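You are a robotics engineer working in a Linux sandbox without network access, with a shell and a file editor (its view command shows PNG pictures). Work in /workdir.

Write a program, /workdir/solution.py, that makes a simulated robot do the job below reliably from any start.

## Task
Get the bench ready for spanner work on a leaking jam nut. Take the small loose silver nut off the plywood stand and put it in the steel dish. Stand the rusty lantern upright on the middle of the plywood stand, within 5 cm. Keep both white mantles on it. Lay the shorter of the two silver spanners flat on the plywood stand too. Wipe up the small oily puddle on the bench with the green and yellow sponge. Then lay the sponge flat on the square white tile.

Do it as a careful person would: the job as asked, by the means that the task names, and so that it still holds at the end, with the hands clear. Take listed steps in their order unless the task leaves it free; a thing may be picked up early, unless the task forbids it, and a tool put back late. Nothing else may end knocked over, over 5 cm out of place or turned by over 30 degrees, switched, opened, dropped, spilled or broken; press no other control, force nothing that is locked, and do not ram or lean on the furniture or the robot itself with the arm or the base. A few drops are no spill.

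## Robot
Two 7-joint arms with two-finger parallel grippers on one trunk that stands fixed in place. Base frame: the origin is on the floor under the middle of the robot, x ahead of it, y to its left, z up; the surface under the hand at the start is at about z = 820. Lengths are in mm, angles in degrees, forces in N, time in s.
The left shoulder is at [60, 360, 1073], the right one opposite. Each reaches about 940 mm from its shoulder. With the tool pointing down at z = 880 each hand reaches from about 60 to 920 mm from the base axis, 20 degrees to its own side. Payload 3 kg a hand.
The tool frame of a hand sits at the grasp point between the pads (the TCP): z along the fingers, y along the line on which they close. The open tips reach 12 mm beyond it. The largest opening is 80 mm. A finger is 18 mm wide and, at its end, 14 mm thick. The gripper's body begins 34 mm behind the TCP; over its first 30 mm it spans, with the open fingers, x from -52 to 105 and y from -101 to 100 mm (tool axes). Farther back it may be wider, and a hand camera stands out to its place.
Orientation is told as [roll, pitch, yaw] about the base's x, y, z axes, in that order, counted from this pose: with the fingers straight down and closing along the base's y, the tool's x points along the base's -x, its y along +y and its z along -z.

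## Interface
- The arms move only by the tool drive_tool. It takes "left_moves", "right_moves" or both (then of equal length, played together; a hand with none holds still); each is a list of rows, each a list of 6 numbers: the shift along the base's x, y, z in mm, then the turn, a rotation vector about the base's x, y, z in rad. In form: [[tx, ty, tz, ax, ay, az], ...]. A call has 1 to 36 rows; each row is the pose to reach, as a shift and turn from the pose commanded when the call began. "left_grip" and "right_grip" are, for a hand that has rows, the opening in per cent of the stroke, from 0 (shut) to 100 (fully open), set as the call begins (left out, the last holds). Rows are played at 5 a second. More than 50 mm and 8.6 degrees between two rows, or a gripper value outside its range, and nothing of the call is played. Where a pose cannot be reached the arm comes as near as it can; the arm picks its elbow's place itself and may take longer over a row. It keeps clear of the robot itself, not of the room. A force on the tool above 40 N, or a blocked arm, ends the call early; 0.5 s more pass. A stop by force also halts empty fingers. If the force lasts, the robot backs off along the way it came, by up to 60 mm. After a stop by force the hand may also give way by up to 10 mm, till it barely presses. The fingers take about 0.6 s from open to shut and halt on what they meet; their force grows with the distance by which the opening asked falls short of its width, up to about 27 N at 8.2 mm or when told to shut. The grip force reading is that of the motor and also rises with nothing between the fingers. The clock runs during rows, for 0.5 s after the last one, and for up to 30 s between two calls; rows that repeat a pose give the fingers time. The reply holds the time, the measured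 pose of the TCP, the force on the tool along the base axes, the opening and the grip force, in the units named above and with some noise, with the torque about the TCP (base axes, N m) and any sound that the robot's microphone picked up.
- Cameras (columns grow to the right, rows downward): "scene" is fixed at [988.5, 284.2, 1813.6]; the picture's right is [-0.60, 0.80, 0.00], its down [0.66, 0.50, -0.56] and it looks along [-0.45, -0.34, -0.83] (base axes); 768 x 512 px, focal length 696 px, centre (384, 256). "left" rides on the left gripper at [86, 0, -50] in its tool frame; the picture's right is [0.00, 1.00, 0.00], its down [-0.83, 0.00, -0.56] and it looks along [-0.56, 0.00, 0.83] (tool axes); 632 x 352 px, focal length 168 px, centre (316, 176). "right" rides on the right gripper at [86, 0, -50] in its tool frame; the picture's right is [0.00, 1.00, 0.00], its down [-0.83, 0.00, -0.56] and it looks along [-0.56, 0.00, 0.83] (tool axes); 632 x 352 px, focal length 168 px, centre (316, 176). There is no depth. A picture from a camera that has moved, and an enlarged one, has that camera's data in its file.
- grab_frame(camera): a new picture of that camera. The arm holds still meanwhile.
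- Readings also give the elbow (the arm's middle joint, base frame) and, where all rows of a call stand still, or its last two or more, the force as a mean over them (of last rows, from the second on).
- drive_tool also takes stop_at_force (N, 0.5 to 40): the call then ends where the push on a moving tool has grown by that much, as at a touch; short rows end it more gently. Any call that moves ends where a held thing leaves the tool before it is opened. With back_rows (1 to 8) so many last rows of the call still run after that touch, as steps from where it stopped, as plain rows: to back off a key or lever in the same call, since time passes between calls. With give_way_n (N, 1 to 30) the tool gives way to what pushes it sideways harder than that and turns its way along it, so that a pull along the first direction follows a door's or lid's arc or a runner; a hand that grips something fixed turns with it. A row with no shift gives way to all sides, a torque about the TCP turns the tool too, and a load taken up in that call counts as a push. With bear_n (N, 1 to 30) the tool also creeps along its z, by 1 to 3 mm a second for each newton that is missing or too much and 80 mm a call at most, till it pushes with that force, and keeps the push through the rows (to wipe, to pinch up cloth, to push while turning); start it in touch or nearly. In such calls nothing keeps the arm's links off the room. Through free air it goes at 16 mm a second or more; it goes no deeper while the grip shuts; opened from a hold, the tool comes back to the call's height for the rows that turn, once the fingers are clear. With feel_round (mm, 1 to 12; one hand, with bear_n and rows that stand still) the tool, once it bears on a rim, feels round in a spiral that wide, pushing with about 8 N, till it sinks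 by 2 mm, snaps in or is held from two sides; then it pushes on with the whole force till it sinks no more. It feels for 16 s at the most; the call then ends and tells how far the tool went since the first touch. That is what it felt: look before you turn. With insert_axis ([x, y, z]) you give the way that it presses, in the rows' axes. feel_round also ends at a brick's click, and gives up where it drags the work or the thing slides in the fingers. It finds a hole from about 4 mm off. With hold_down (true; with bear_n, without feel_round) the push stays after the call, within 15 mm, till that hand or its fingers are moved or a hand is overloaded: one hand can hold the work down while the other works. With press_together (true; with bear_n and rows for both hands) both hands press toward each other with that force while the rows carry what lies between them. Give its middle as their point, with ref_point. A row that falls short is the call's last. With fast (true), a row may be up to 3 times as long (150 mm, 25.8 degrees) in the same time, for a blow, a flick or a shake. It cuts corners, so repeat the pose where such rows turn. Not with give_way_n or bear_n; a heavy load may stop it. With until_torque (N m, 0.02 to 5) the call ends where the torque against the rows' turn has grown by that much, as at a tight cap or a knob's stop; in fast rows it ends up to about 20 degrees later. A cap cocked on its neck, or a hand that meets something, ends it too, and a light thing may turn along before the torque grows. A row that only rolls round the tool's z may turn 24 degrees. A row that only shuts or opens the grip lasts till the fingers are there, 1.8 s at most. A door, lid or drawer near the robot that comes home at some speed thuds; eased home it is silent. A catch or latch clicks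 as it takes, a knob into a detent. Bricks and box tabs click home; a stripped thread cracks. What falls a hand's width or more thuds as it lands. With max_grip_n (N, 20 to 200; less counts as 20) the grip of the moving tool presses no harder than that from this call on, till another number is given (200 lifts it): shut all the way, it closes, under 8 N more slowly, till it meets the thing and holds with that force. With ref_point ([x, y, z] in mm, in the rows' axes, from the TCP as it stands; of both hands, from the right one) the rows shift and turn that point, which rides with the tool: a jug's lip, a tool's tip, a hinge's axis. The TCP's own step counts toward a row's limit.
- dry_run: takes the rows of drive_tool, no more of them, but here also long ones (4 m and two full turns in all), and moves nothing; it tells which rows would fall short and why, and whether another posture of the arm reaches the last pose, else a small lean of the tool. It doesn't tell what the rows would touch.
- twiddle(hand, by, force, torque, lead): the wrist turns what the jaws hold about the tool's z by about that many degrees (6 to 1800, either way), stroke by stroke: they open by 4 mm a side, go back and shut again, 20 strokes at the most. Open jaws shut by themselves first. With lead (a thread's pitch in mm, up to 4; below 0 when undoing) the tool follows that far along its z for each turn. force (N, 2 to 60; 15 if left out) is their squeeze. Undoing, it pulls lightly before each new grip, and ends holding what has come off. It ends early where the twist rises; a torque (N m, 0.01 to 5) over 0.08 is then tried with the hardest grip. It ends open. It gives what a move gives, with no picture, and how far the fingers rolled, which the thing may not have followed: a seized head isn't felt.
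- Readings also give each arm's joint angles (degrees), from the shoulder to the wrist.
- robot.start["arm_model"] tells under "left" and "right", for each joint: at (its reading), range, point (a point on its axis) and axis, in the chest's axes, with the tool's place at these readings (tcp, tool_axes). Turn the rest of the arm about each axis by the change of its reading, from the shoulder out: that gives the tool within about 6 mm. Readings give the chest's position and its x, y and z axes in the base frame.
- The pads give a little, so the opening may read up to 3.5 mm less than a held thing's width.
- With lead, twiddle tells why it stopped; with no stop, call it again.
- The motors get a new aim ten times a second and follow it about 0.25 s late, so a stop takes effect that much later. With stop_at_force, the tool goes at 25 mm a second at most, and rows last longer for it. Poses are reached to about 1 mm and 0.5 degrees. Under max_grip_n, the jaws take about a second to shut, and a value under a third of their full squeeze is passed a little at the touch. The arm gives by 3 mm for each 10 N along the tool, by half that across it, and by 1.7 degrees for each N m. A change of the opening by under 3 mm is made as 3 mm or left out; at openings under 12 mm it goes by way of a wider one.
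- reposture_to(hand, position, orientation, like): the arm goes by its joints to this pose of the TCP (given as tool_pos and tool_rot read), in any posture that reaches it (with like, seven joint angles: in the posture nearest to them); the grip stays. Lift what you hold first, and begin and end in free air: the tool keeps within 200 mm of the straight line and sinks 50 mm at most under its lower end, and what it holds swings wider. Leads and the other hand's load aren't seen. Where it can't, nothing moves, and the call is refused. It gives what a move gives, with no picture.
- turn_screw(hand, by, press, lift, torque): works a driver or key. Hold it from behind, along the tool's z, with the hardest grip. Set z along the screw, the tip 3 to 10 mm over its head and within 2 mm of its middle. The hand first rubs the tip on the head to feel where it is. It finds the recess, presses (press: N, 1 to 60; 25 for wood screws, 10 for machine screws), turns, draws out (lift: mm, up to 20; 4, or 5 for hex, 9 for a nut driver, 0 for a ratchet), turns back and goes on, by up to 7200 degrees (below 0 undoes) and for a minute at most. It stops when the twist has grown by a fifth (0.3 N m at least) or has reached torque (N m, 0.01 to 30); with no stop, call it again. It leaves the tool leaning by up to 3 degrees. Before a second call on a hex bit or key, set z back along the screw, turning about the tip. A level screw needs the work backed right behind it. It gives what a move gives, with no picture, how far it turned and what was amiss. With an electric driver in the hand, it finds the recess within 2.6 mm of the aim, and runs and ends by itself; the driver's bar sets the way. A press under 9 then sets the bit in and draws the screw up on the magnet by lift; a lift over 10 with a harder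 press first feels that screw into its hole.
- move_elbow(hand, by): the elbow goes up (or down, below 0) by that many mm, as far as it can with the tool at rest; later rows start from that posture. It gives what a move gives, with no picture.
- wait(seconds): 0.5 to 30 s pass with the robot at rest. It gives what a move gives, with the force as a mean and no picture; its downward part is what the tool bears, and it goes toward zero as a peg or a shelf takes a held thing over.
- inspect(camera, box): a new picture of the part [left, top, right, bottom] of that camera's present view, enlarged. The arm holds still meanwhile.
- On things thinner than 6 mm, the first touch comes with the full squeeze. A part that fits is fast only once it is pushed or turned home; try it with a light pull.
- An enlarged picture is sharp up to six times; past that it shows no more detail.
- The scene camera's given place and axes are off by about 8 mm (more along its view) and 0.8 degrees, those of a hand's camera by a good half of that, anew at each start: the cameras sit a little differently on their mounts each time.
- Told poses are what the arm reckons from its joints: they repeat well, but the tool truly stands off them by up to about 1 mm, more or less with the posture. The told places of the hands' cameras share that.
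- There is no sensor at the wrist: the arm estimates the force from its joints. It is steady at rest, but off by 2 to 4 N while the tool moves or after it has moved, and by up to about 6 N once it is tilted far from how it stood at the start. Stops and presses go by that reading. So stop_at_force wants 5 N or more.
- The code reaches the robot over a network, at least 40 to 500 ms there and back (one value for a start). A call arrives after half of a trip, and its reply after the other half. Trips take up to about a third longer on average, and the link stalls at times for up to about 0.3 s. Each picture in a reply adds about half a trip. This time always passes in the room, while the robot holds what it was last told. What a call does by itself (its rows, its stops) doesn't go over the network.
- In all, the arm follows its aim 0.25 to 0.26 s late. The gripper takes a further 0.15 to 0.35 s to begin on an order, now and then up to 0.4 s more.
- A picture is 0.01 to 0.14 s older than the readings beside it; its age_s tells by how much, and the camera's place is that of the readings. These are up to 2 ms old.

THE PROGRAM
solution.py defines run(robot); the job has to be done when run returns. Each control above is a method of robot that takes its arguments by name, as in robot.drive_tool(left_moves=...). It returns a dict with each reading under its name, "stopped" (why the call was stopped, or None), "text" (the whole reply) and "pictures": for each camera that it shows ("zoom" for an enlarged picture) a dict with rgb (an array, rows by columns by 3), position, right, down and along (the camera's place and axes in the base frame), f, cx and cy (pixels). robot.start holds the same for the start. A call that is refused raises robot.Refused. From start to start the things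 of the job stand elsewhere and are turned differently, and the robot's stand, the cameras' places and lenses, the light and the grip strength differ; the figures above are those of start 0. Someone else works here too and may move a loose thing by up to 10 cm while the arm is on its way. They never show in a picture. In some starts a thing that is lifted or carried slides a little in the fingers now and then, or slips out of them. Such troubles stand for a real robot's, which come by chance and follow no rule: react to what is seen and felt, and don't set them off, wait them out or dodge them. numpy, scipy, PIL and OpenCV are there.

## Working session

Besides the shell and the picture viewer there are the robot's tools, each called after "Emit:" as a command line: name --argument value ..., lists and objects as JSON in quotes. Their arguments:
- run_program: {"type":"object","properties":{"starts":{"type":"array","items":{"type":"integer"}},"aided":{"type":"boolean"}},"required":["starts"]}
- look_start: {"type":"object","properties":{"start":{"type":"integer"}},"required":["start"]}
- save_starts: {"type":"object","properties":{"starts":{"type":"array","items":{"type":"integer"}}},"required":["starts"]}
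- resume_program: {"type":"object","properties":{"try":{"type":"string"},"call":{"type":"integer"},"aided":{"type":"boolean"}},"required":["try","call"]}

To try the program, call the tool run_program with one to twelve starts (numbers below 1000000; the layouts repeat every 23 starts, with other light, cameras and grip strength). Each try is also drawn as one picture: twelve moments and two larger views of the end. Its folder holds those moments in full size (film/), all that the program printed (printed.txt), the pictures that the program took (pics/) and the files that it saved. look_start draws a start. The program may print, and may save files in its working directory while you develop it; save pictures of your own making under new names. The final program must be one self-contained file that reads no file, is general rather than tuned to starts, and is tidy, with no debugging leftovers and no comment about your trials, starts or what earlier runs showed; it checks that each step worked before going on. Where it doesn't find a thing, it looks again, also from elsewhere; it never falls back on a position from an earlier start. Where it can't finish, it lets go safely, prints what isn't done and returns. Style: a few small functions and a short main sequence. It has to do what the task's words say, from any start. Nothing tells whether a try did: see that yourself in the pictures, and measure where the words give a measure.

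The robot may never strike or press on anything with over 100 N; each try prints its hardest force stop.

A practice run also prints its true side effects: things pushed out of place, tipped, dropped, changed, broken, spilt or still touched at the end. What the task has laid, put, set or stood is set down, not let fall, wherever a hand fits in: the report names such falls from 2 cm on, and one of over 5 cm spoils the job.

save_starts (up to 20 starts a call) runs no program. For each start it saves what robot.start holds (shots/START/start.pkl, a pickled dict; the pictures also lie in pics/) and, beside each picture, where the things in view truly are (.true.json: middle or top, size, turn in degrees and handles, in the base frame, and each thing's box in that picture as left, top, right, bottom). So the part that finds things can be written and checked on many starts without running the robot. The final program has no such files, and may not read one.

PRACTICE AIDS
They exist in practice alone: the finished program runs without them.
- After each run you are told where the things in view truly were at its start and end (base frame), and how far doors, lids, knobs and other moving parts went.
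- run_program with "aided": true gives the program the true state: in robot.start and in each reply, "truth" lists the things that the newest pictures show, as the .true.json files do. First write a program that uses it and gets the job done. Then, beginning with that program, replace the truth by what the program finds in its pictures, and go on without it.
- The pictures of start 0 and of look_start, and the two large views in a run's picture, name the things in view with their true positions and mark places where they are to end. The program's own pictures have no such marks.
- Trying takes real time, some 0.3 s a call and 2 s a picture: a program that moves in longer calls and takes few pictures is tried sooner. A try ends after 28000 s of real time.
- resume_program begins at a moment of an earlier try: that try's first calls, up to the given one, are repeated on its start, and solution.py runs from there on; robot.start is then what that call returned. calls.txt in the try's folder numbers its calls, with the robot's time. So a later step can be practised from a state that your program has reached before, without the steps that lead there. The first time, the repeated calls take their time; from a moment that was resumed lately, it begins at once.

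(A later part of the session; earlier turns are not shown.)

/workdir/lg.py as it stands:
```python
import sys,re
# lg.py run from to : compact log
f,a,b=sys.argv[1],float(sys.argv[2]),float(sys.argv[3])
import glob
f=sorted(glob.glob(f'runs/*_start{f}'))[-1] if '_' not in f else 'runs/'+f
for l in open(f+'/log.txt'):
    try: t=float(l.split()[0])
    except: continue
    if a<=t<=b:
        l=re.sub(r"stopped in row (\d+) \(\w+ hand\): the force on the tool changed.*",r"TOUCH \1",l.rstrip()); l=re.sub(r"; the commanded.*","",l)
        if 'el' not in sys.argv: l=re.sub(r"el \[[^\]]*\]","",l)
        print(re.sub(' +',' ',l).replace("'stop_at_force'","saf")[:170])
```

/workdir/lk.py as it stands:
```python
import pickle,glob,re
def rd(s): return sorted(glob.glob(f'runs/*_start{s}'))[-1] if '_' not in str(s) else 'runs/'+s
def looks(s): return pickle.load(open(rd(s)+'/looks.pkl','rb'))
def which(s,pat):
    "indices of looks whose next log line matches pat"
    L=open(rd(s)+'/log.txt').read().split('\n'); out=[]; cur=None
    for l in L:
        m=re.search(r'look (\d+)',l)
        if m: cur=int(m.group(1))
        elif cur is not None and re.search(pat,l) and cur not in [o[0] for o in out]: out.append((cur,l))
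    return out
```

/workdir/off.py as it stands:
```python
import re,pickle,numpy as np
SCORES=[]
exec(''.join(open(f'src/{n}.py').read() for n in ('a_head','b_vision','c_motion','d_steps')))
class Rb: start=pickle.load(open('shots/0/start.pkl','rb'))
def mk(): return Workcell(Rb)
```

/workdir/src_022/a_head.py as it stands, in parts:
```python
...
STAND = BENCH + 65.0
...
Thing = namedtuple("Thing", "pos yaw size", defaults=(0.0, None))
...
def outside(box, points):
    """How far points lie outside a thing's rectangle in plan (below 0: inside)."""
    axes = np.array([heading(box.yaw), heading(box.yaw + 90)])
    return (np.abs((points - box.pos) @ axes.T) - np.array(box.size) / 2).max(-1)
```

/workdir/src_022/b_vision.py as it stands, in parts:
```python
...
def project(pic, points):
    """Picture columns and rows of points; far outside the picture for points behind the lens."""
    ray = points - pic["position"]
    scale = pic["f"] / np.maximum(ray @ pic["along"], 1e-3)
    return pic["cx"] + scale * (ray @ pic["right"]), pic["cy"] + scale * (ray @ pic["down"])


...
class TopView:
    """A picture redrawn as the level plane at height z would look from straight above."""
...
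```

Emit:
run_program --starts '[300,301,302,303,304,305,306,307,308,309,310,311]' --aided false

```text
start 300: the program ran to its end; ended at 330 s after 160 calls; force stops 0; side effects: none; picture: runs/023_start300/film.png
truly, at the start (base frame, mm): hood nut middle [786.0, 157.0, 890.0], turned -30.0 degrees; steel parts dish middle [353.0, -271.0, 841.0], turned -109.0 degrees; pressure lantern middle [440.0, 300.0, 987.0], turned -90.0 degrees; plywood work stand top [700.0, 81.0, 885.0], turned -84.0 degrees; five-sixteenths spanner middle [361.0, 32.0, 822.0], turned -162.0 degrees; sponge middle [298.0, 142.0, 836.0]; glue drip tile middle [833.0, -281.0, 823.0], turned -92.0 degrees; left mantle holder middle [451.0, 322.0, 1047.0], turned to 0.0 degrees (shut 0.0, open 8.0); right mantle holder middle [451.0, 279.0, 1047.0], turned to 0.0 degrees (shut 0.0, open 8.0); lantern mantle middle [451.0, 324.0, 1024.0], turned -90.0 degrees; lantern mantle middle [451.0, 281.0, 1023.0], turned -90.0 degrees; looped generator tube middle [430.0, 296.0, 1004.0], turned -90.0 degrees; lantern bail middle [470.0, 258.0, 938.0], turned to -0.0 degrees (shut 0.0, open 160.0); fuel valve wheel middle [454.0, 224.0, 924.0], turned to 0.0 degrees (shut 0.0, open 180.0); brass hand pump middle [580.0, -230.0, 830.0], turned 90.0 degrees; pump plunger middle [580.0, -300.0, 830.0], slid to 0.0 (shut 0.0, open 90.0)
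truly, at the end (base frame, mm): hood nut middle [354.0, -269.0, 839.0], turned -52.0 degrees; steel parts dish middle [353.0, -271.0, 841.0], turned -109.0 degrees; pressure lantern middle [697.0, 112.0, 1052.0], turned -88.0 degrees; plywood work stand top [700.0, 81.0, 885.0], turned -84.0 degrees; five-sixteenths spanner middle [657.0, -30.0, 887.0], turned -144.0 degrees; sponge middle [834.0, -278.0, 842.0]; glue drip tile middle [833.0, -281.0, 823.0], turned -92.0 degrees
truly, parts that move: left mantle holder turns from 0 (shut) to 8 (open) degrees: 0 at the start, 0 to 0 on the way, 0 at the end; right mantle holder turns from 0 (shut) to 8 (open) degrees: 0 at the start, 0 to 0 on the way, 0 at the end; lantern bail turns from 0 (shut) to 160 (open) degrees: -0 at the start, -0 to -0 on the way, -0 at the end; fuel valve wheel turns from 0 (shut) to 180 (open) degrees: 0 at the start, 0 to 0 on the way, 0 at the end; pump plunger slides from 0 (shut) to 90 (open) mm: 0 at the start, 0 to 0 on the way, 0 at the end; cable tie tail turns from 0 (shut) to -80 (open) degrees: -0 at the start, -0 to -0 on the way, -0 at the end; glue gun trigger turns from 0 (shut) to 16 (open) degrees: -0 at the start, -0 to -0 on the way, -0 at the end; stove case handle turns from 0 (shut) to 90 (open) degrees: -0 at the start, -0 to -0 on the way, -0 at the end
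Setback: stopped in row 5 (right hand): the held thing left the tool; the commanded pose is now the measured one
Setback: stopped in row 4 (right hand): the held thing left the tool; the commanded pose is now the measured one
Setback: stopped in row 9 (left hand): the held thing left the tool; the commanded pose is now the measured one
The job is done.

start 301: the program ran to its end; ended at 194 s after 113 calls; force stops 0; side effects: sponge was laid on the spill, not wiped over it; picture: runs/023_start301/film.png
truly, at the start (base frame, mm): hood nut middle [747.0, 121.0, 890.0], turned -119.0 degrees; steel parts dish middle [443.0, -231.0, 841.0], turned 72.0 degrees; pressure lantern middle [440.0, 300.0, 987.0], turned -90.0 degrees; plywood work stand top [700.0, 81.0, 885.0], turned -84.0 degrees; five-sixteenths spanner middle [479.0, -15.0, 822.0], turned 88.0 degrees; sponge middle [324.0, -36.0, 836.0]; glue drip tile middle [801.0, -250.0, 823.0], turned 163.0 degrees; right mantle holder middle [451.0, 279.0, 1047.0], turned to 0.0 degrees (shut 0.0, open 8.0); left mantle holder middle [451.0, 322.0, 1047.0], turned to 0.0 degrees (shut 0.0, open 8.0); lantern mantle middle [451.0, 281.0, 1023.0], turned -90.0 degrees; lantern mantle middle [451.0, 324.0, 1024.0], turned -90.0 degrees; looped generator tube middle [430.0, 296.0, 1004.0], turned -90.0 degrees; lantern bail middle [470.0, 258.0, 938.0], turned to -0.0 degrees (shut 0.0, open 160.0); fuel valve wheel middle [454.0, 224.0, 924.0], turned to 0.0 degrees (shut 0.0, open 180.0); long gas lighter middle [636.0, -333.0, 829.0], turned -90.0 degrees; lighter trigger middle [624.0, -309.0, 829.0], slid to -0.0 (shut 0.0, open 9.0)
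truly, at the end (base frame, mm): hood nut middle [747.0, 121.0, 890.0], turned -119.0 degrees; steel parts dish middle [443.0, -231.0, 841.0], turned 72.0 degrees; pressure lantern middle [440.0, 300.0, 987.0], turned -90.0 degrees; plywood work stand top [700.0, 81.0, 885.0], turned -84.0 degrees; five-sixteenths spanner middle [479.0, -15.0, 822.0], turned 88.0 degrees; sponge middle [324.0, -36.0, 836.0]; glue drip tile middle [801.0, -250.0, 823.0], turned 163.0 degrees; left mantle holder middle [451.0, 322.0, 1047.0], turned to 0.0 degrees (shut 0.0, open 8.0); right mantle holder middle [451.0, 279.0, 1047.0], turned to 0.0 degrees (shut 0.0, open 8.0); lantern mantle middle [451.0, 324.0, 1024.0], turned -90.0 degrees; lantern mantle middle [451.0, 281.0, 1023.0], turned -90.0 degrees; looped generator tube middle [430.0, 296.0, 1004.0], turned -90.0 degrees; generator jam nut middle [442.0, 294.0, 958.0], turned to 0.0 degrees (shut 0.0, open 1440.0); filler cap middle [363.0, 297.0, 903.0], turned -90.0 degrees; lantern bail middle [470.0, 258.0, 938.0], turned to -0.0 degrees (shut 0.0, open 160.0); fuel valve wheel middle [454.0, 224.0, 924.0], turned to 0.0 degrees (shut 0.0, open 180.0)
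truly, parts that move: right mantle holder turns from 0 (shut) to 8 (open) degrees: 0 at the start, 0 to 0 on the way, 0 at the end; left mantle holder turns from 0 (shut) to 8 (open) degrees: 0 at the start, 0 to 0 on the way, 0 at the end; lantern bail turns from 0 (shut) to 160 (open) degrees: -0 at the start, -0 to -0 on the way, -0 at the end; fuel valve wheel turns from 0 (shut) to 180 (open) degrees: 0 at the start, 0 to 0 on the way, 0 at the end; lighter trigger slides from 0 (shut) to 9 (open) mm: -0 at the start, -0 to -0 on the way, -0 at the end; generator jam nut turns from 0 (shut) to 1440 (open) degrees: 0 at the start, 0 to 0 on the way, 0 at the end; pump plunger slides from 0 (shut) to 90 (open) mm: 0 at the start, 0 to 0 on the way, 0 at the end
Setback: the stand is nowhere to be seen
Setback: the stand is nowhere to be seen
Setback: the stand is nowhere to be seen
Setback: the stand is nowhere to be seen
Setback: the stand is nowhere to be seen
Setback: the stand is nowhere to be seen
Setback: the stand is nowhere to be seen
Setback: the stand is nowhere to be seen
Not done: put the nut in the dish; stand the lantern on the plywood stand; lay the short spanner on the plywood stand; wipe up the puddle; lay the sponge on the tile

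start 302: the program ran to its end; ended at 499 s after 194 calls; force stops 0; side effects: none; picture: runs/023_start302/film.png
truly, at the start (base frame, mm): hood nut middle [710.0, 41.0, 890.0], turned 155.0 degrees; steel parts dish middle [471.0, -313.0, 841.0], turned -162.0 degrees; pressure lantern middle [490.0, 250.0, 987.0], turned -90.0 degrees; plywood work stand top [750.0, 31.0, 885.0], turned -84.0 degrees; five-sixteenths spanner middle [464.0, -144.0, 822.0], turned -55.0 degrees; sponge middle [363.0, -28.0, 836.0]; glue drip tile middle [785.0, -284.0, 823.0], turned 86.0 degrees; lantern mantle middle [501.0, 231.0, 1023.0], turned -90.0 degrees; lantern mantle middle [501.0, 274.0, 1024.0], turned -90.0 degrees; looped generator tube middle [480.0, 246.0, 1004.0], turned -90.0 degrees; lantern bail middle [520.0, 208.0, 938.0], turned to -0.0 degrees (shut 0.0, open 160.0); fuel valve wheel middle [504.0, 174.0, 924.0], turned to 0.0 degrees (shut 0.0, open 180.0); brass hand pump middle [630.0, -280.0, 830.0], turned 90.0 degrees; pump plunger middle [630.0, -350.0, 830.0], slid to 0.0 (shut 0.0, open 90.0); long gas lighter middle [686.0, -383.0, 829.0], turned -90.0 degrees; lighter trigger middle [674.0, -359.0, 829.0], slid to -0.0 (shut 0.0, open 9.0)
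truly, at the end (base frame, mm): hood nut middle [469.0, -314.0, 839.0], turned 116.0 degrees; steel parts dish middle [471.0, -313.0, 841.0], turned -162.0 degrees; pressure lantern middle [747.0, 51.0, 1052.0], turned -91.0 degrees; plywood work stand top [750.0, 31.0, 885.0], turned -84.0 degrees; five-sixteenths spanner middle [708.0, -89.0, 887.0], turned 35.0 degrees; sponge middle [784.0, -284.0, 842.0]; glue drip tile middle [785.0, -284.0, 823.0], turned 86.0 degrees
truly, parts that move: lantern bail turns from 0 (shut) to 160 (open) degrees: -0 at the start, -0 to -0 on the way, -0 at the end; fuel valve wheel turns from 0 (shut) to 180 (open) degrees: 0 at the start, 0 to 0 on the way, 0 at the end; pump plunger slides from 0 (shut) to 90 (open) mm: 0 at the start, 0 to 0 on the way, 0 at the end; lighter trigger slides from 0 (shut) to 9 (open) mm: -0 at the start, -0 to -0 on the way, -0 at the end; right mantle holder turns from 0 (shut) to 8 (open) degrees: 0 at the start, 0 to 0 on the way, 0 at the end; generator jam nut turns from 0 (shut) to 1440 (open) degrees: 0 at the start, 0 to 0 on the way, 0 at the end; cable tie tail turns from 0 (shut) to -80 (open) degrees: -0 at the start, -0 to -0 on the way, -0 at the end; glue gun trigger turns from 0 (shut) to 16 (open) degrees: -0 at the start, -0 to -0 on the way, -0 at the end
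Setback: the lantern has slid in the fingers
Setback: stopped in row 4 (right hand): the held thing left the tool; the commanded pose is now the measured one
Setback: stopped in row 5 (right hand): the held thing left the tool; the commanded pose is now the measured one
Setback: stopped in row 5 (right hand): the held thing left the tool; the commanded pose is now the measured one
Setback: stopped in row 6 (right hand): the held thing left the tool; the commanded pose is now the measured one
The job is done.

start 303: the program ran to its end; ended at 229 s after 96 calls; force stops 0; side effects: none; picture: runs/023_start303/film.png
truly, at the start (base frame, mm): hood nut middle [686.0, 81.0, 890.0], turned 18.0 degrees; steel parts dish middle [450.0, -360.0, 841.0], turned 146.0 degrees; pressure lantern middle [490.0, 200.0, 987.0], turned -90.0 degrees; plywood work stand top [750.0, -19.0, 885.0], turned -84.0 degrees; five-sixteenths spanner middle [398.0, -112.0, 822.0], turned 94.0 degrees; sponge middle [400.0, 27.0, 836.0]; glue drip tile middle [823.0, -338.0, 823.0], turned 150.0 degrees; right mantle holder middle [501.0, 179.0, 1047.0], turned to 0.0 degrees (shut 0.0, open 8.0); left mantle holder middle [501.0, 222.0, 1047.0], turned to 0.0 degrees (shut 0.0, open 8.0); lantern mantle middle [501.0, 181.0, 1023.0], turned -90.0 degrees; lantern mantle middle [501.0, 224.0, 1024.0], turned -90.0 degrees; looped generator tube middle [480.0, 196.0, 1004.0], turned -90.0 degrees; lantern bail middle [520.0, 158.0, 938.0], turned to -0.0 degrees (shut 0.0, open 160.0); fuel valve wheel middle [504.0, 124.0, 924.0], turned to 0.0 degrees (shut 0.0, open 180.0); filler cap middle [413.0, 197.0, 903.0], turned -90.0 degrees; brass hand pump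 middle [630.0, -330.0, 830.0], turned 90.0 degrees
truly, at the end (base frame, mm): hood nut middle [453.0, -361.0, 839.0], turned -9.0 degrees; steel parts dish middle [450.0, -360.0, 841.0], turned 146.0 degrees; pressure lantern middle [747.0, 0.0, 1052.0], turned -90.0 degrees; plywood work stand top [750.0, -19.0, 885.0], turned -84.0 degrees; five-sixteenths spanner middle [710.0, -139.0, 887.0], turned 37.0 degrees; sponge middle [823.0, -338.0, 842.0]; glue drip tile middle [823.0, -338.0, 823.0], turned 151.0 degrees
truly, parts that move: right mantle holder turns from 0 (shut) to 8 (open) degrees: 0 at the start, 0 to 0 on the way, 0 at the end; left mantle holder turns from 0 (shut) to 8 (open) degrees: 0 at the start, 0 to 0 on the way, 0 at the end; lantern bail turns from 0 (shut) to 160 (open) degrees: -0 at the start, -0 to -0 on the way, -0 at the end; fuel valve wheel turns from 0 (shut) to 180 (open) degrees: 0 at the start, 0 to 0 on the way, 0 at the end; pump plunger slides from 0 (shut) to 90 (open) mm: 0 at the start, 0 to 0 on the way, 0 at the end; lighter trigger slides from 0 (shut) to 9 (open) mm: -0 at the start, -0 to -0 on the way, -0 at the end; generator jam nut turns from 0 (shut) to 1440 (open) degrees: 0 at the start, 0 to 0 on the way, 0 at the end; cable tie tail turns from 0 (shut) to -80 (open) degrees: -0 at the start, -0 to -0 on the way, -0 at the end
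The job is done.

start 304: the program ran to its end; ended at 226 s after 99 calls; force stops 0; side effects: none; picture: runs/023_start304/film.png
truly, at the start (base frame, mm): hood nut middle [667.0, 151.0, 890.0], turned -53.0 degrees; steel parts dish middle [465.0, -349.0, 841.0], turned -141.0 degrees; pressure lantern middle [490.0, 300.0, 987.0], turned -90.0 degrees; plywood work stand top [750.0, 81.0, 885.0], turned -84.0 degrees; five-sixteenths spanner middle [435.0, -39.0, 822.0], turned 142.0 degrees; sponge middle [363.0, 77.0, 836.0]; glue drip tile middle [806.0, -236.0, 823.0], turned -24.0 degrees; right mantle holder middle [501.0, 279.0, 1047.0], turned to 0.0 degrees (shut 0.0, open 8.0); lantern mantle middle [501.0, 281.0, 1023.0], turned -90.0 degrees; looped generator tube middle [480.0, 296.0, 1004.0], turned -90.0 degrees; lantern mantle middle [501.0, 324.0, 1024.0], turned -90.0 degrees; lantern bail middle [520.0, 258.0, 938.0], turned to -0.0 degrees (shut 0.0, open 160.0); fuel valve wheel middle [504.0, 224.0, 924.0], turned to 0.0 degrees (shut 0.0, open 180.0); filler cap middle [413.0, 297.0, 903.0], turned -90.0 degrees; plywood work stand middle [750.0, 81.0, 852.0], turned -84.0 degrees
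truly, at the end (base frame, mm): hood nut middle [464.0, -344.0, 839.0], turned -89.0 degrees; steel parts dish middle [465.0, -349.0, 841.0], turned -141.0 degrees; pressure lantern middle [756.0, 107.0, 1052.0], turned -89.0 degrees; plywood work stand top [750.0, 81.0, 885.0], turned -84.0 degrees; five-sixteenths spanner middle [715.0, -34.0, 887.0], turned -144.0 degrees; sponge middle [807.0, -235.0, 842.0]; glue drip tile middle [806.0, -236.0, 823.0], turned -24.0 degrees
truly, parts that move: right mantle holder turns from 0 (shut) to 8 (open) degrees: 0 at the start, 0 to 0 on the way, 0 at the end; lantern bail turns from 0 (shut) to 160 (open) degrees: -0 at the start, -0 to -0 on the way, -0 at the end; fuel valve wheel turns from 0 (shut) to 180 (open) degrees: 0 at the start, 0 to 0 on the way, 0 at the end; generator jam nut turns from 0 (shut) to 1440 (open) degrees: 0 at the start, 0 to 0 on the way, 0 at the end; pump plunger slides from 0 (shut) to 90 (open) mm: 0 at the start, 0 to 0 on the way, 0 at the end; lighter trigger slides from 0 (shut) to 9 (open) mm: -0 at the start, -0 to -0 on the way, -0 at the end; left mantle holder turns from 0 (shut) to 8 (open) degrees: 0 at the start, 0 to 0 on the way, 0 at the end; cable tie tail turns from 0 (shut) to -80 (open) degrees: -0 at the start, -0 to -0 on the way, -0 at the end
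The job is done.

start 305: the program ran to its end; ended at 201 s after 97 calls; force stops 0; side effects: none; picture: runs/023_start305/film.png
truly, at the start (base frame, mm): hood nut middle [817.0, 13.0, 890.0], turned 12.0 degrees; steel parts dish middle [458.0, -303.0, 841.0], turned 39.0 degrees; pressure lantern middle [490.0, 250.0, 987.0], turned -90.0 degrees; plywood work stand top [750.0, 31.0, 885.0], turned -84.0 degrees; five-sixteenths spanner middle [394.0, -113.0, 822.0], turned -160.0 degrees; sponge middle [369.0, 14.0, 836.0]; glue drip tile middle [831.0, -271.0, 823.0], turned -76.0 degrees; right mantle holder middle [501.0, 229.0, 1047.0], turned to 0.0 degrees (shut 0.0, open 8.0); left mantle holder middle [501.0, 272.0, 1047.0], turned to 0.0 degrees (shut 0.0, open 8.0); lantern mantle middle [501.0, 231.0, 1023.0], turned -90.0 degrees; lantern mantle middle [501.0, 274.0, 1024.0], turned -90.0 degrees; looped generator tube middle [480.0, 246.0, 1004.0], turned -90.0 degrees; lantern bail middle [520.0, 208.0, 938.0], turned to -0.0 degrees (shut 0.0, open 160.0); fuel valve wheel middle [504.0, 174.0, 924.0], turned to 0.0 degrees (shut 0.0, open 180.0); filler cap middle [413.0, 247.0, 903.0], turned -90.0 degrees
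truly, at the end (base frame, mm): hood nut middle [456.0, -304.0, 839.0], turned -3.0 degrees; steel parts dish middle [458.0, -303.0, 841.0], turned 39.0 degrees; pressure lantern middle [746.0, 54.0, 1052.0], turned -90.0 degrees; plywood work stand top [750.0, 31.0, 885.0], turned -84.0 degrees; five-sixteenths spanner middle [708.0, -88.0, 887.0], turned -144.0 degrees; sponge middle [832.0, -271.0, 842.0]; glue drip tile middle [831.0, -271.0, 823.0], turned -76.0 degrees
truly, parts that move: right mantle holder turns from 0 (shut) to 8 (open) degrees: 0 at the start, 0 to 0 on the way, 0 at the end; left mantle holder turns from 0 (shut) to 8 (open) degrees: 0 at the start, 0 to 0 on the way, 0 at the end; lantern bail turns from 0 (shut) to 160 (open) degrees: -0 at the start, -0 to -0 on the way, -0 at the end; fuel valve wheel turns from 0 (shut) to 180 (open) degrees: 0 at the start, 0 to 0 on the way, 0 at the end; generator jam nut turns from 0 (shut) to 1440 (open) degrees: 0 at the start, 0 to 0 on the way, 0 at the end; cable tie tail turns from 0 (shut) to -80 (open) degrees: -0 at the start, -0 to -0 on the way, -0 at the end; glue gun trigger turns from 0 (shut) to 16 (open) degrees: -0 at the start, -0 to -0 on the way, -0 at the end; stove case handle turns from 0 (shut) to 90 (open) degrees: -0 at the start, -0 to -0 on the way, -0 at the end
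The job is done.

start 306: the program ran to its end; ended at 210 s after 95 calls; force stops 1, the hardest at 40 N; side effects: none; picture: runs/023_start306/film.png
truly, at the start (base frame, mm): hood nut middle [705.0, 10.0, 890.0], turned 58.0 degrees; steel parts dish middle [375.0, -292.0, 841.0], turned -122.0 degrees; pressure lantern middle [440.0, 250.0, 987.0], turned -90.0 degrees; plywood work stand top [700.0, 31.0, 885.0], turned -84.0 degrees; five-sixteenths spanner middle [315.0, -91.0, 822.0], turned 135.0 degrees; sponge middle [309.0, 54.0, 836.0]; glue drip tile middle [728.0, -246.0, 823.0], turned 10.0 degrees; lantern mantle middle [451.0, 231.0, 1023.0], turned -90.0 degrees; lantern mantle middle [451.0, 274.0, 1024.0], turned -90.0 degrees; looped generator tube middle [430.0, 246.0, 1004.0], turned -90.0 degrees; brass hand pump middle [580.0, -280.0, 830.0], turned 90.0 degrees; lantern bail middle [470.0, 208.0, 938.0], turned to -0.0 degrees (shut 0.0, open 160.0); pump plunger middle [580.0, -350.0, 830.0], slid to 0.0 (shut 0.0, open 90.0); long gas lighter middle [636.0, -383.0, 829.0], turned -90.0 degrees; fuel valve wheel middle [454.0, 174.0, 924.0], turned to 0.0 degrees (shut 0.0, open 180.0); lighter trigger middle [624.0, -359.0, 829.0], slid to -0.0 (shut 0.0, open 9.0)
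truly, at the end (base frame, mm): hood nut middle [383.0, -289.0, 839.0], turned 43.0 degrees; steel parts dish middle [375.0, -292.0, 841.0], turned -122.0 degrees; pressure lantern middle [702.0, 48.0, 1052.0], turned -90.0 degrees; plywood work stand top [700.0, 31.0, 885.0], turned -84.0 degrees; five-sixteenths spanner middle [659.0, -92.0, 887.0], turned -144.0 degrees; sponge middle [730.0, -246.0, 842.0]; glue drip tile middle [728.0, -246.0, 823.0], turned 10.0 degrees
truly, parts that move: lantern bail turns from 0 (shut) to 160 (open) degrees: -0 at the start, -0 to -0 on the way, -0 at the end; pump plunger slides from 0 (shut) to 90 (open) mm: 0 at the start, 0 to 0 on the way, 0 at the end; fuel valve wheel turns from 0 (shut) to 180 (open) degrees: 0 at the start, 0 to 0 on the way, 0 at the end; lighter trigger slides from 0 (shut) to 9 (open) mm: -0 at the start, -0 to -0 on the way, -0 at the end; right mantle holder turns from 0 (shut) to 8 (open) degrees: 0 at the start, 0 to 0 on the way, 0 at the end; cable tie tail turns from 0 (shut) to -80 (open) degrees: -0 at the start, -0 to -0 on the way, -0 at the end; glue gun trigger turns from 0 (shut) to 16 (open) degrees: -0 at the start, -0 to -0 on the way, -0 at the end; stove case handle turns from 0 (shut) to 90 (open) degrees: -0 at the start, -0 to -0 on the way, -0 at the end
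Setback: stopped in row 10 (right hand): the held thing left the tool; the commanded pose is now the measured one
The job is done.

start 307: the program ran to its end; ended at 230 s after 96 calls; force stops 0; side effects: none; picture: runs/023_start307/film.png
truly, at the start (base frame, mm): hood nut middle [709.0, 77.0, 890.0], turned 142.0 degrees; steel parts dish middle [428.0, -299.0, 841.0], turned -158.0 degrees; pressure lantern middle [490.0, 250.0, 987.0], turned -90.0 degrees; plywood work stand top [750.0, 31.0, 885.0], turned -84.0 degrees; five-sixteenths spanner middle [360.0, -106.0, 822.0], turned 90.0 degrees; sponge middle [501.0, -72.0, 836.0]; glue drip tile middle [806.0, -273.0, 823.0], turned 49.0 degrees; right mantle holder middle [501.0, 229.0, 1047.0], turned to 0.0 degrees (shut 0.0, open 8.0); left mantle holder middle [501.0, 272.0, 1047.0], turned to 0.0 degrees (shut 0.0, open 8.0); lantern mantle middle [501.0, 231.0, 1023.0], turned -90.0 degrees; lantern mantle middle [501.0, 274.0, 1024.0], turned -90.0 degrees; looped generator tube middle [480.0, 246.0, 1004.0], turned -90.0 degrees; lantern bail middle [520.0, 208.0, 938.0], turned to -0.0 degrees (shut 0.0, open 160.0); fuel valve wheel middle [504.0, 174.0, 924.0], turned to 0.0 degrees (shut 0.0, open 180.0); filler cap middle [413.0, 247.0, 903.0], turned -90.0 degrees; hard foam pad middle [780.0, 272.0, 840.0], turned -90.0 degrees
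truly, at the end (base frame, mm): hood nut middle [430.0, -301.0, 839.0], turned 118.0 degrees; steel parts dish middle [428.0, -299.0, 841.0], turned -158.0 degrees; pressure lantern middle [749.0, 51.0, 1052.0], turned -90.0 degrees; plywood work stand top [750.0, 31.0, 885.0], turned -84.0 degrees; five-sixteenths spanner middle [710.0, -90.0, 887.0], turned 36.0 degrees; sponge middle [807.0, -273.0, 842.0]; glue drip tile middle [806.0, -273.0, 823.0], turned 49.0 degrees
truly, parts that move: right mantle holder turns from 0 (shut) to 8 (open) degrees: 0 at the start, 0 to 0 on the way, 0 at the end; left mantle holder turns from 0 (shut) to 8 (open) degrees: 0 at the start, 0 to 0 on the way, 0 at the end; lantern bail turns from 0 (shut) to 160 (open) degrees: -0 at the start, -0 to -0 on the way, -0 at the end; fuel valve wheel turns from 0 (shut) to 180 (open) degrees: 0 at the start, 0 to 0 on the way, 0 at the end; generator jam nut turns from 0 (shut) to 1440 (open) degrees: 0 at the start, 0 to 0 on the way, -0 at the end; cable tie tail turns from 0 (shut) to -80 (open) degrees: -0 at the start, -0 to -0 on the way, -0 at the end; glue gun trigger turns from 0 (shut) to 16 (open) degrees: -0 at the start, -0 to -0 on the way, -0 at the end; pump plunger slides from 0 (shut) to 90 (open) mm: 0 at the start, 0 to 0 on the way, 0 at the end
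The job is done.

start 308: the program ran to its end; ended at 285 s after 126 calls; force stops 0; side effects: none; picture: runs/023_start308/film.png
truly, at the start (base frame, mm): hood nut middle [815.0, -4.0, 890.0], turned 14.0 degrees; steel parts dish middle [494.0, -296.0, 841.0], turned 149.0 degrees; pressure lantern middle [540.0, 250.0, 987.0], turned -90.0 degrees; plywood work stand top [800.0, 31.0, 885.0], turned -84.0 degrees; five-sixteenths spanner middle [536.0, -52.0, 822.0], turned -130.0 degrees; sponge middle [411.0, 35.0, 836.0]; glue drip tile middle [873.0, -315.0, 823.0], turned -149.0 degrees; right mantle holder middle [551.0, 229.0, 1047.0], turned to 0.0 degrees (shut 0.0, open 8.0); lantern mantle middle [551.0, 231.0, 1023.0], turned -90.0 degrees; left mantle holder middle [551.0, 272.0, 1047.0], turned to 0.0 degrees (shut 0.0, open 8.0); looped generator tube middle [530.0, 246.0, 1004.0], turned -90.0 degrees; lantern mantle middle [551.0, 274.0, 1024.0], turned -90.0 degrees; generator jam nut middle [542.0, 243.0, 958.0], turned to 0.0 degrees (shut 0.0, open 1440.0); lantern bail middle [570.0, 208.0, 938.0], turned to -0.0 degrees (shut 0.0, open 160.0); fuel valve wheel middle [554.0, 174.0, 924.0], turned to 0.0 degrees (shut 0.0, open 180.0); filler cap middle [463.0, 247.0, 903.0], turned -90.0 degrees
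truly, at the end (base frame, mm): hood nut middle [497.0, -294.0, 839.0], turned -1.0 degrees; steel parts dish middle [494.0, -296.0, 841.0], turned 149.0 degrees; pressure lantern middle [801.0, 56.0, 1052.0], turned -88.0 degrees; plywood work stand top [800.0, 31.0, 885.0], turned -84.0 degrees; five-sixteenths spanner middle [763.0, -87.0, 887.0], turned -143.0 degrees; sponge middle [875.0, -314.0, 842.0]; glue drip tile middle [873.0, -315.0, 823.0], turned -149.0 degrees
truly, parts that move: right mantle holder turns from 0 (shut) to 8 (open) degrees: 0 at the start, 0 to 0 on the way, 0 at the end; left mantle holder turns from 0 (shut) to 8 (open) degrees: 0 at the start, 0 to 0 on the way, 0 at the end; generator jam nut turns from 0 (shut) to 1440 (open) degrees: 0 at the start, 0 to 0 on the way, 0 at the end; lantern bail turns from 0 (shut) to 160 (open) degrees: -0 at the start, -0 to -0 on the way, -0 at the end; fuel valve wheel turns from 0 (shut) to 180 (open) degrees: 0 at the start, 0 to 0 on the way, 0 at the end; cable tie tail turns from 0 (shut) to -80 (open) degrees: -0 at the start, -0 to -0 on the way, -0 at the end; glue gun trigger turns from 0 (shut) to 16 (open) degrees: -0 at the start, -0 to -0 on the way, -0 at the end; stove case handle turns from 0 (shut) to 90 (open) degrees: -0 at the start, -0 to -0 on the way, -0 at the end
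Setback: stopped in row 8 (right hand): the held thing left the tool; the commanded pose is now the measured one
The job is done.

start 309: the program ran to its end; ended at 286 s after 126 calls; force stops 0; side effects: none; picture: runs/023_start309/film.png
truly, at the start (base frame, mm): hood nut middle [758.0, 140.0, 890.0], turned 83.0 degrees; steel parts dish middle [412.0, -335.0, 841.0], turned 151.0 degrees; pressure lantern middle [440.0, 300.0, 987.0], turned -90.0 degrees; plywood work stand top [700.0, 81.0, 885.0], turned -84.0 degrees; five-sixteenths spanner middle [306.0, -66.0, 822.0], turned 103.0 degrees; sponge middle [344.0, 70.0, 836.0]; glue drip tile middle [815.0, -236.0, 823.0], turned -169.0 degrees; left mantle holder middle [451.0, 322.0, 1047.0], turned to 0.0 degrees (shut 0.0, open 8.0); lantern mantle middle [451.0, 281.0, 1023.0], turned -90.0 degrees; lantern mantle middle [451.0, 324.0, 1024.0], turned -90.0 degrees; looped generator tube middle [430.0, 296.0, 1004.0], turned -90.0 degrees; lantern bail middle [470.0, 258.0, 938.0], turned to -0.0 degrees (shut 0.0, open 160.0); pump plunger middle [580.0, -300.0, 830.0], slid to 0.0 (shut 0.0, open 90.0); lighter trigger middle [624.0, -309.0, 829.0], slid to -0.0 (shut 0.0, open 9.0); brass hand pump middle [580.0, -230.0, 830.0], turned 90.0 degrees; long gas lighter middle [636.0, -333.0, 829.0], turned -90.0 degrees
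truly, at the end (base frame, mm): hood nut middle [411.0, -335.0, 839.0], turned 54.0 degrees; steel parts dish middle [412.0, -335.0, 841.0], turned 151.0 degrees; pressure lantern middle [695.0, 105.0, 1052.0], turned -89.0 degrees; plywood work stand top [700.0, 81.0, 885.0], turned -84.0 degrees; five-sixteenths spanner middle [663.0, -40.0, 887.0], turned 32.0 degrees; sponge middle [814.0, -236.0, 842.0]; glue drip tile middle [815.0, -236.0, 823.0], turned -169.0 degrees
truly, parts that move: left mantle holder turns from 0 (shut) to 8 (open) degrees: 0 at the start, 0 to 0 on the way, 0 at the end; lantern bail turns from 0 (shut) to 160 (open) degrees: -0 at the start, -0 to -0 on the way, -0 at the end; pump plunger slides from 0 (shut) to 90 (open) mm: 0 at the start, 0 to 0 on the way, 0 at the end; lighter trigger slides from 0 (shut) to 9 (open) mm: -0 at the start, -0 to -0 on the way, -0 at the end; right mantle holder turns from 0 (shut) to 8 (open) degrees: 0 at the start, 0 to 0 on the way, 0 at the end; fuel valve wheel turns from 0 (shut) to 180 (open) degrees: 0 at the start, 0 to 0 on the way, 0 at the end; cable tie tail turns from 0 (shut) to -80 (open) degrees: -0 at the start, -0 to -0 on the way, -0 at the end; glue gun trigger turns from 0 (shut) to 16 (open) degrees: -0 at the start, -0 to -0 on the way, -0 at the end
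Setback: the fingers missed the nut
Setback: no pose in reach leaves the hand room
Setback: no pose in reach leaves the hand room
Setback: no pose in reach leaves the hand room
The job is done.

start 310: the program ran to its end; ended at 360 s after 151 calls; force stops 0; side effects: none; picture: runs/023_start310/film.png
truly, at the start (base frame, mm): hood nut middle [866.0, 94.0, 890.0], turned 28.0 degrees; steel parts dish middle [498.0, -274.0, 841.0], turned -73.0 degrees; pressure lantern middle [540.0, 300.0, 987.0], turned -90.0 degrees; plywood work stand top [800.0, 81.0, 885.0], turned -84.0 degrees; five-sixteenths spanner middle [482.0, -40.0, 822.0], turned -171.0 degrees; sponge middle [434.0, 126.0, 836.0]; glue drip tile middle [838.0, -356.0, 823.0], turned 139.0 degrees; lantern mantle middle [551.0, 281.0, 1023.0], turned -90.0 degrees; lantern mantle middle [551.0, 324.0, 1024.0], turned -90.0 degrees; looped generator tube middle [530.0, 296.0, 1004.0], turned -90.0 degrees; generator jam nut middle [542.0, 293.0, 958.0], turned to 0.0 degrees (shut 0.0, open 1440.0); lantern bail middle [570.0, 258.0, 938.0], turned to -0.0 degrees (shut 0.0, open 160.0); fuel valve wheel middle [554.0, 224.0, 924.0], turned to 0.0 degrees (shut 0.0, open 180.0); brass hand pump middle [680.0, -230.0, 830.0], turned 90.0 degrees; pump plunger middle [680.0, -300.0, 830.0], slid to 0.0 (shut 0.0, open 90.0); filler cap middle [463.0, 297.0, 903.0], turned -90.0 degrees
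truly, at the end (base frame, mm): hood nut middle [502.0, -276.0, 839.0], turned 0.0 degrees; steel parts dish middle [498.0, -274.0, 841.0], turned -73.0 degrees; pressure lantern middle [797.0, 99.0, 1052.0], turned -90.0 degrees; plywood work stand top [800.0, 81.0, 885.0], turned -84.0 degrees; five-sixteenths spanner middle [758.0, -41.0, 887.0], turned -144.0 degrees; sponge middle [820.0, -446.0, 842.0]; glue drip tile middle [820.0, -445.0, 823.0], turned 138.0 degrees
truly, parts that move: generator jam nut turns from 0 (shut) to 1440 (open) degrees: 0 at the start, 0 to 0 on the way, 0 at the end; lantern bail turns from 0 (shut) to 160 (open) degrees: -0 at the start, -0 to -0 on the way, -0 at the end; fuel valve wheel turns from 0 (shut) to 180 (open) degrees: 0 at the start, 0 to 0 on the way, 0 at the end; pump plunger slides from 0 (shut) to 90 (open) mm: 0 at the start, 0 to 0 on the way, 0 at the end; lighter trigger slides from 0 (shut) to 9 (open) mm: -0 at the start, -0 to -0 on the way, -0 at the end; right mantle holder turns from 0 (shut) to 8 (open) degrees: 0 at the start, 0 to 0 on the way, 0 at the end; cable tie tail turns from 0 (shut) to -80 (open) degrees: -0 at the start, -0 to -0 on the way, -0 at the end; glue gun trigger turns from 0 (shut) to 16 (open) degrees: -0 at the start, -0 to -0 on the way, -0 at the end
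Setback: the fingers missed the sponge
Setback: the fingers missed the sponge
The job is done.

start 311: the program ran to its end; ended at 203 s after 100 calls; force stops 0; side effects: none; picture: runs/023_start311/film.png
truly, at the start (base frame, mm): hood nut middle [840.0, -78.0, 890.0], turned 26.0 degrees; steel parts dish middle [470.0, -378.0, 841.0], turned 77.0 degrees; pressure lantern middle [540.0, 200.0, 987.0], turned -90.0 degrees; plywood work stand top [800.0, -19.0, 885.0], turned -84.0 degrees; five-sixteenths spanner middle [515.0, -95.0, 822.0], turned -15.0 degrees; sponge middle [432.0, 59.0, 836.0]; glue drip tile middle [839.0, -345.0, 823.0], turned -75.0 degrees; lantern mantle middle [551.0, 224.0, 1024.0], turned -90.0 degrees; lantern mantle middle [551.0, 181.0, 1023.0], turned -90.0 degrees; looped generator tube middle [530.0, 196.0, 1004.0], turned -90.0 degrees; generator jam nut middle [542.0, 194.0, 958.0], turned to 0.0 degrees (shut 0.0, open 1440.0); lantern bail middle [570.0, 158.0, 938.0], turned to -0.0 degrees (shut 0.0, open 160.0); fuel valve wheel middle [554.0, 124.0, 924.0], turned to 0.0 degrees (shut 0.0, open 180.0); filler cap middle [463.0, 197.0, 903.0], turned -90.0 degrees; brass hand pump middle [680.0, -330.0, 830.0], turned 90.0 degrees; pump plunger middle [680.0, -400.0, 830.0], slid to 0.0 (shut 0.0, open 90.0)
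truly, at the end (base frame, mm): hood nut middle [469.0, -383.0, 839.0], turned -12.0 degrees; steel parts dish middle [470.0, -378.0, 841.0], turned 77.0 degrees; pressure lantern middle [802.0, 0.0, 1052.0], turned -90.0 degrees; plywood work stand top [800.0, -19.0, 885.0], turned -84.0 degrees; five-sixteenths spanner middle [763.0, -142.0, 887.0], turned 36.0 degrees; sponge middle [841.0, -346.0, 842.0]; glue drip tile middle [839.0, -345.0, 823.0], turned -75.0 degrees
truly, parts that move: generator jam nut turns from 0 (shut) to 1440 (open) degrees: 0 at the start, 0 to 0 on the way, 0 at the end; lantern bail turns from 0 (shut) to 160 (open) degrees: -0 at the start, -0 to -0 on the way, -0 at the end; fuel valve wheel turns from 0 (shut) to 180 (open) degrees: 0 at the start, 0 to 0 on the way, 0 at the end; pump plunger slides from 0 (shut) to 90 (open) mm: 0 at the start, 0 to 0 on the way, 0 at the end; right mantle holder turns from 0 (shut) to 8 (open) degrees: 0 at the start, 0 to 0 on the way, 0 at the end; cable tie tail turns from 0 (shut) to -80 (open) degrees: -0 at the start, -0 to -0 on the way, -0 at the end; glue gun trigger turns from 0 (shut) to 16 (open) degrees: -0 at the start, -0 to -0 on the way, -0 at the end; stove case handle turns from 0 (shut) to 90 (open) degrees: -0 at the start, -0 to -0 on the way, -0 at the end
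The job is done.
```

```bash
cd /workdir; python lg.py 301 0 45 | grep "look\|see_" | cut -c1-130; echo; grep -h "see_stand" runs/023_*/log.txt | grep -v None | cut -c1-110; python - <<'E'
from off import *
from lk import *
from PIL import Image
L=looks(301); W=Image.new('RGB',(1500,1000))
for k,(i,l) in enumerate(which(301,'see_stand')[:3]):
    p,c,h=L[i]; v=TopView(p,c,h,STAND)
    u,w=project(p,v.points); rgb=cv2.remap(p['rgb'],np.float32(u),np.float32(w),cv2.INTER_LINEAR)
    W.paste(Image.fromarray(rgb).resize((500,500)),(k*500,0))
    m=np.dstack([v.red>0.15,(v.blue<-0.14),v.blue>-0.42])
    W.paste(Image.fromarray(np.uint8(m)*255).resize((500,500)),(k*500,500))
    on=outside(Thing(np.array([700,81,885.]),-84,(300,220)),v.points)<0; on&=v.seen
    print(i,p['grey'],np.percentile(v.red[on],(5,50,95)).round(2),np.percentile(v.blue[on],(5,50,95)).round(2),np.percentile(rgb[on],50,axis=0))
W.save('view/a.png')
E
```

```text
 8.4 look 0 left [540.0 200.0 1063.0] 360
 8.4 see_lantern [450.0 298.0 820.0] yaw 0.0 [] [0.67] 0.1s
 11.2 look 1 right [450.0 -130.0 850.0] 450
 11.2 see_dish [447.0 -236.0 820.0] yaw 0.0 [] [0.7] 0.3s
 11.2 look 2 right [450.0 -130.0 820.0] 450
 11.2 see_stand None [0.2] 0.4s
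 15.1 look 3 right [760.0 -100.0 820.0] 440
 15.1 see_stand None [0.28] 0.3s
 18.8 look 4 right [560.0 -200.0 820.0] 460
 18.8 see_stand None [0.26] 0.2s
 23.2 look 5 right [560.0 -50.0 820.0] 460
 23.2 see_stand None [0.47] 0.3s
 31.7 look 6 left [540.0 200.0 1063.0] 360
 31.7 see_lantern [450.0 298.0 820.0] yaw 0.0 [] [0.67] 0.2s
 34.8 look 7 right [450.0 -130.0 850.0] 450
 34.8 see_dish [447.0 -236.0 820.0] yaw 0.0 [] [0.69] 0.2s
 34.8 look 8 right [450.0 -130.0 820.0] 450
 34.8 see_stand None [0.2] 0.4s
 38.8 look 9 right [760.0 -100.0 820.0] 440
 38.8 see_stand None [0.15] 0.4s
 42.7 look 10 right [560.0 -200.0 820.0] 460
 42.7 see_stand None [0.26] 0.4s

  10.6    see_stand [697.0 90.0 885.0] yaw 96.0 [340.0 260.0] [0.95] 0.4s
  14.0    see_stand [747.3 29.3 885.0] yaw 95.0 [340.0 260.0] [0.98] 0.4s
  10.3    see_stand [747.0 -21.0 885.0] yaw 97.0 [340.0 260.0] [0.9] 0.5s
  13.5    see_stand [754.0 86.0 885.0] yaw 96.0 [340.0 260.0] [0.98] 0.4s
  12.0    see_stand [747.0 31.0 885.0] yaw 96.0 [340.0 260.0] [0.98] 0.4s
  10.2    see_stand [698.7 26.7 885.0] yaw 96.0 [340.0 260.0] [0.96] 0.4s
  14.2    see_stand [747.7 28.3 885.0] yaw 96.0 [340.0 260.0] [0.99] 0.3s
  15.2    see_stand [801.0 34.0 885.0] yaw 97.0 [340.0 260.0] [0.92] 0.3s
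  14.5    see_stand [696.4 83.2 885.0] yaw 96.0 [340.0 260.0] [0.95] 0.4s
  14.0    see_stand [797.0 78.0 885.0] yaw 96.0 [340.0 260.0] [0.97] 0.3s
  11.6    see_stand [801.0 -23.0 885.0] yaw 96.0 [340.0 260.0] [0.98] 0.4s
2 [ 0.02513933  0.         -0.05350208] [-0.01  0.05  0.12] [-0.36 -0.28 -0.21] [254. 235. 163.]
3 [ 0.02513933  0.         -0.05350208] [0.04 0.11 0.18] [-0.36 -0.28 -0.2 ] [254. 221. 154.]
4 [ 0.02513933  0.         -0.05350208] [0.01 0.06 0.13] [-0.36 -0.24 -0.21] [255. 233. 170.]
```

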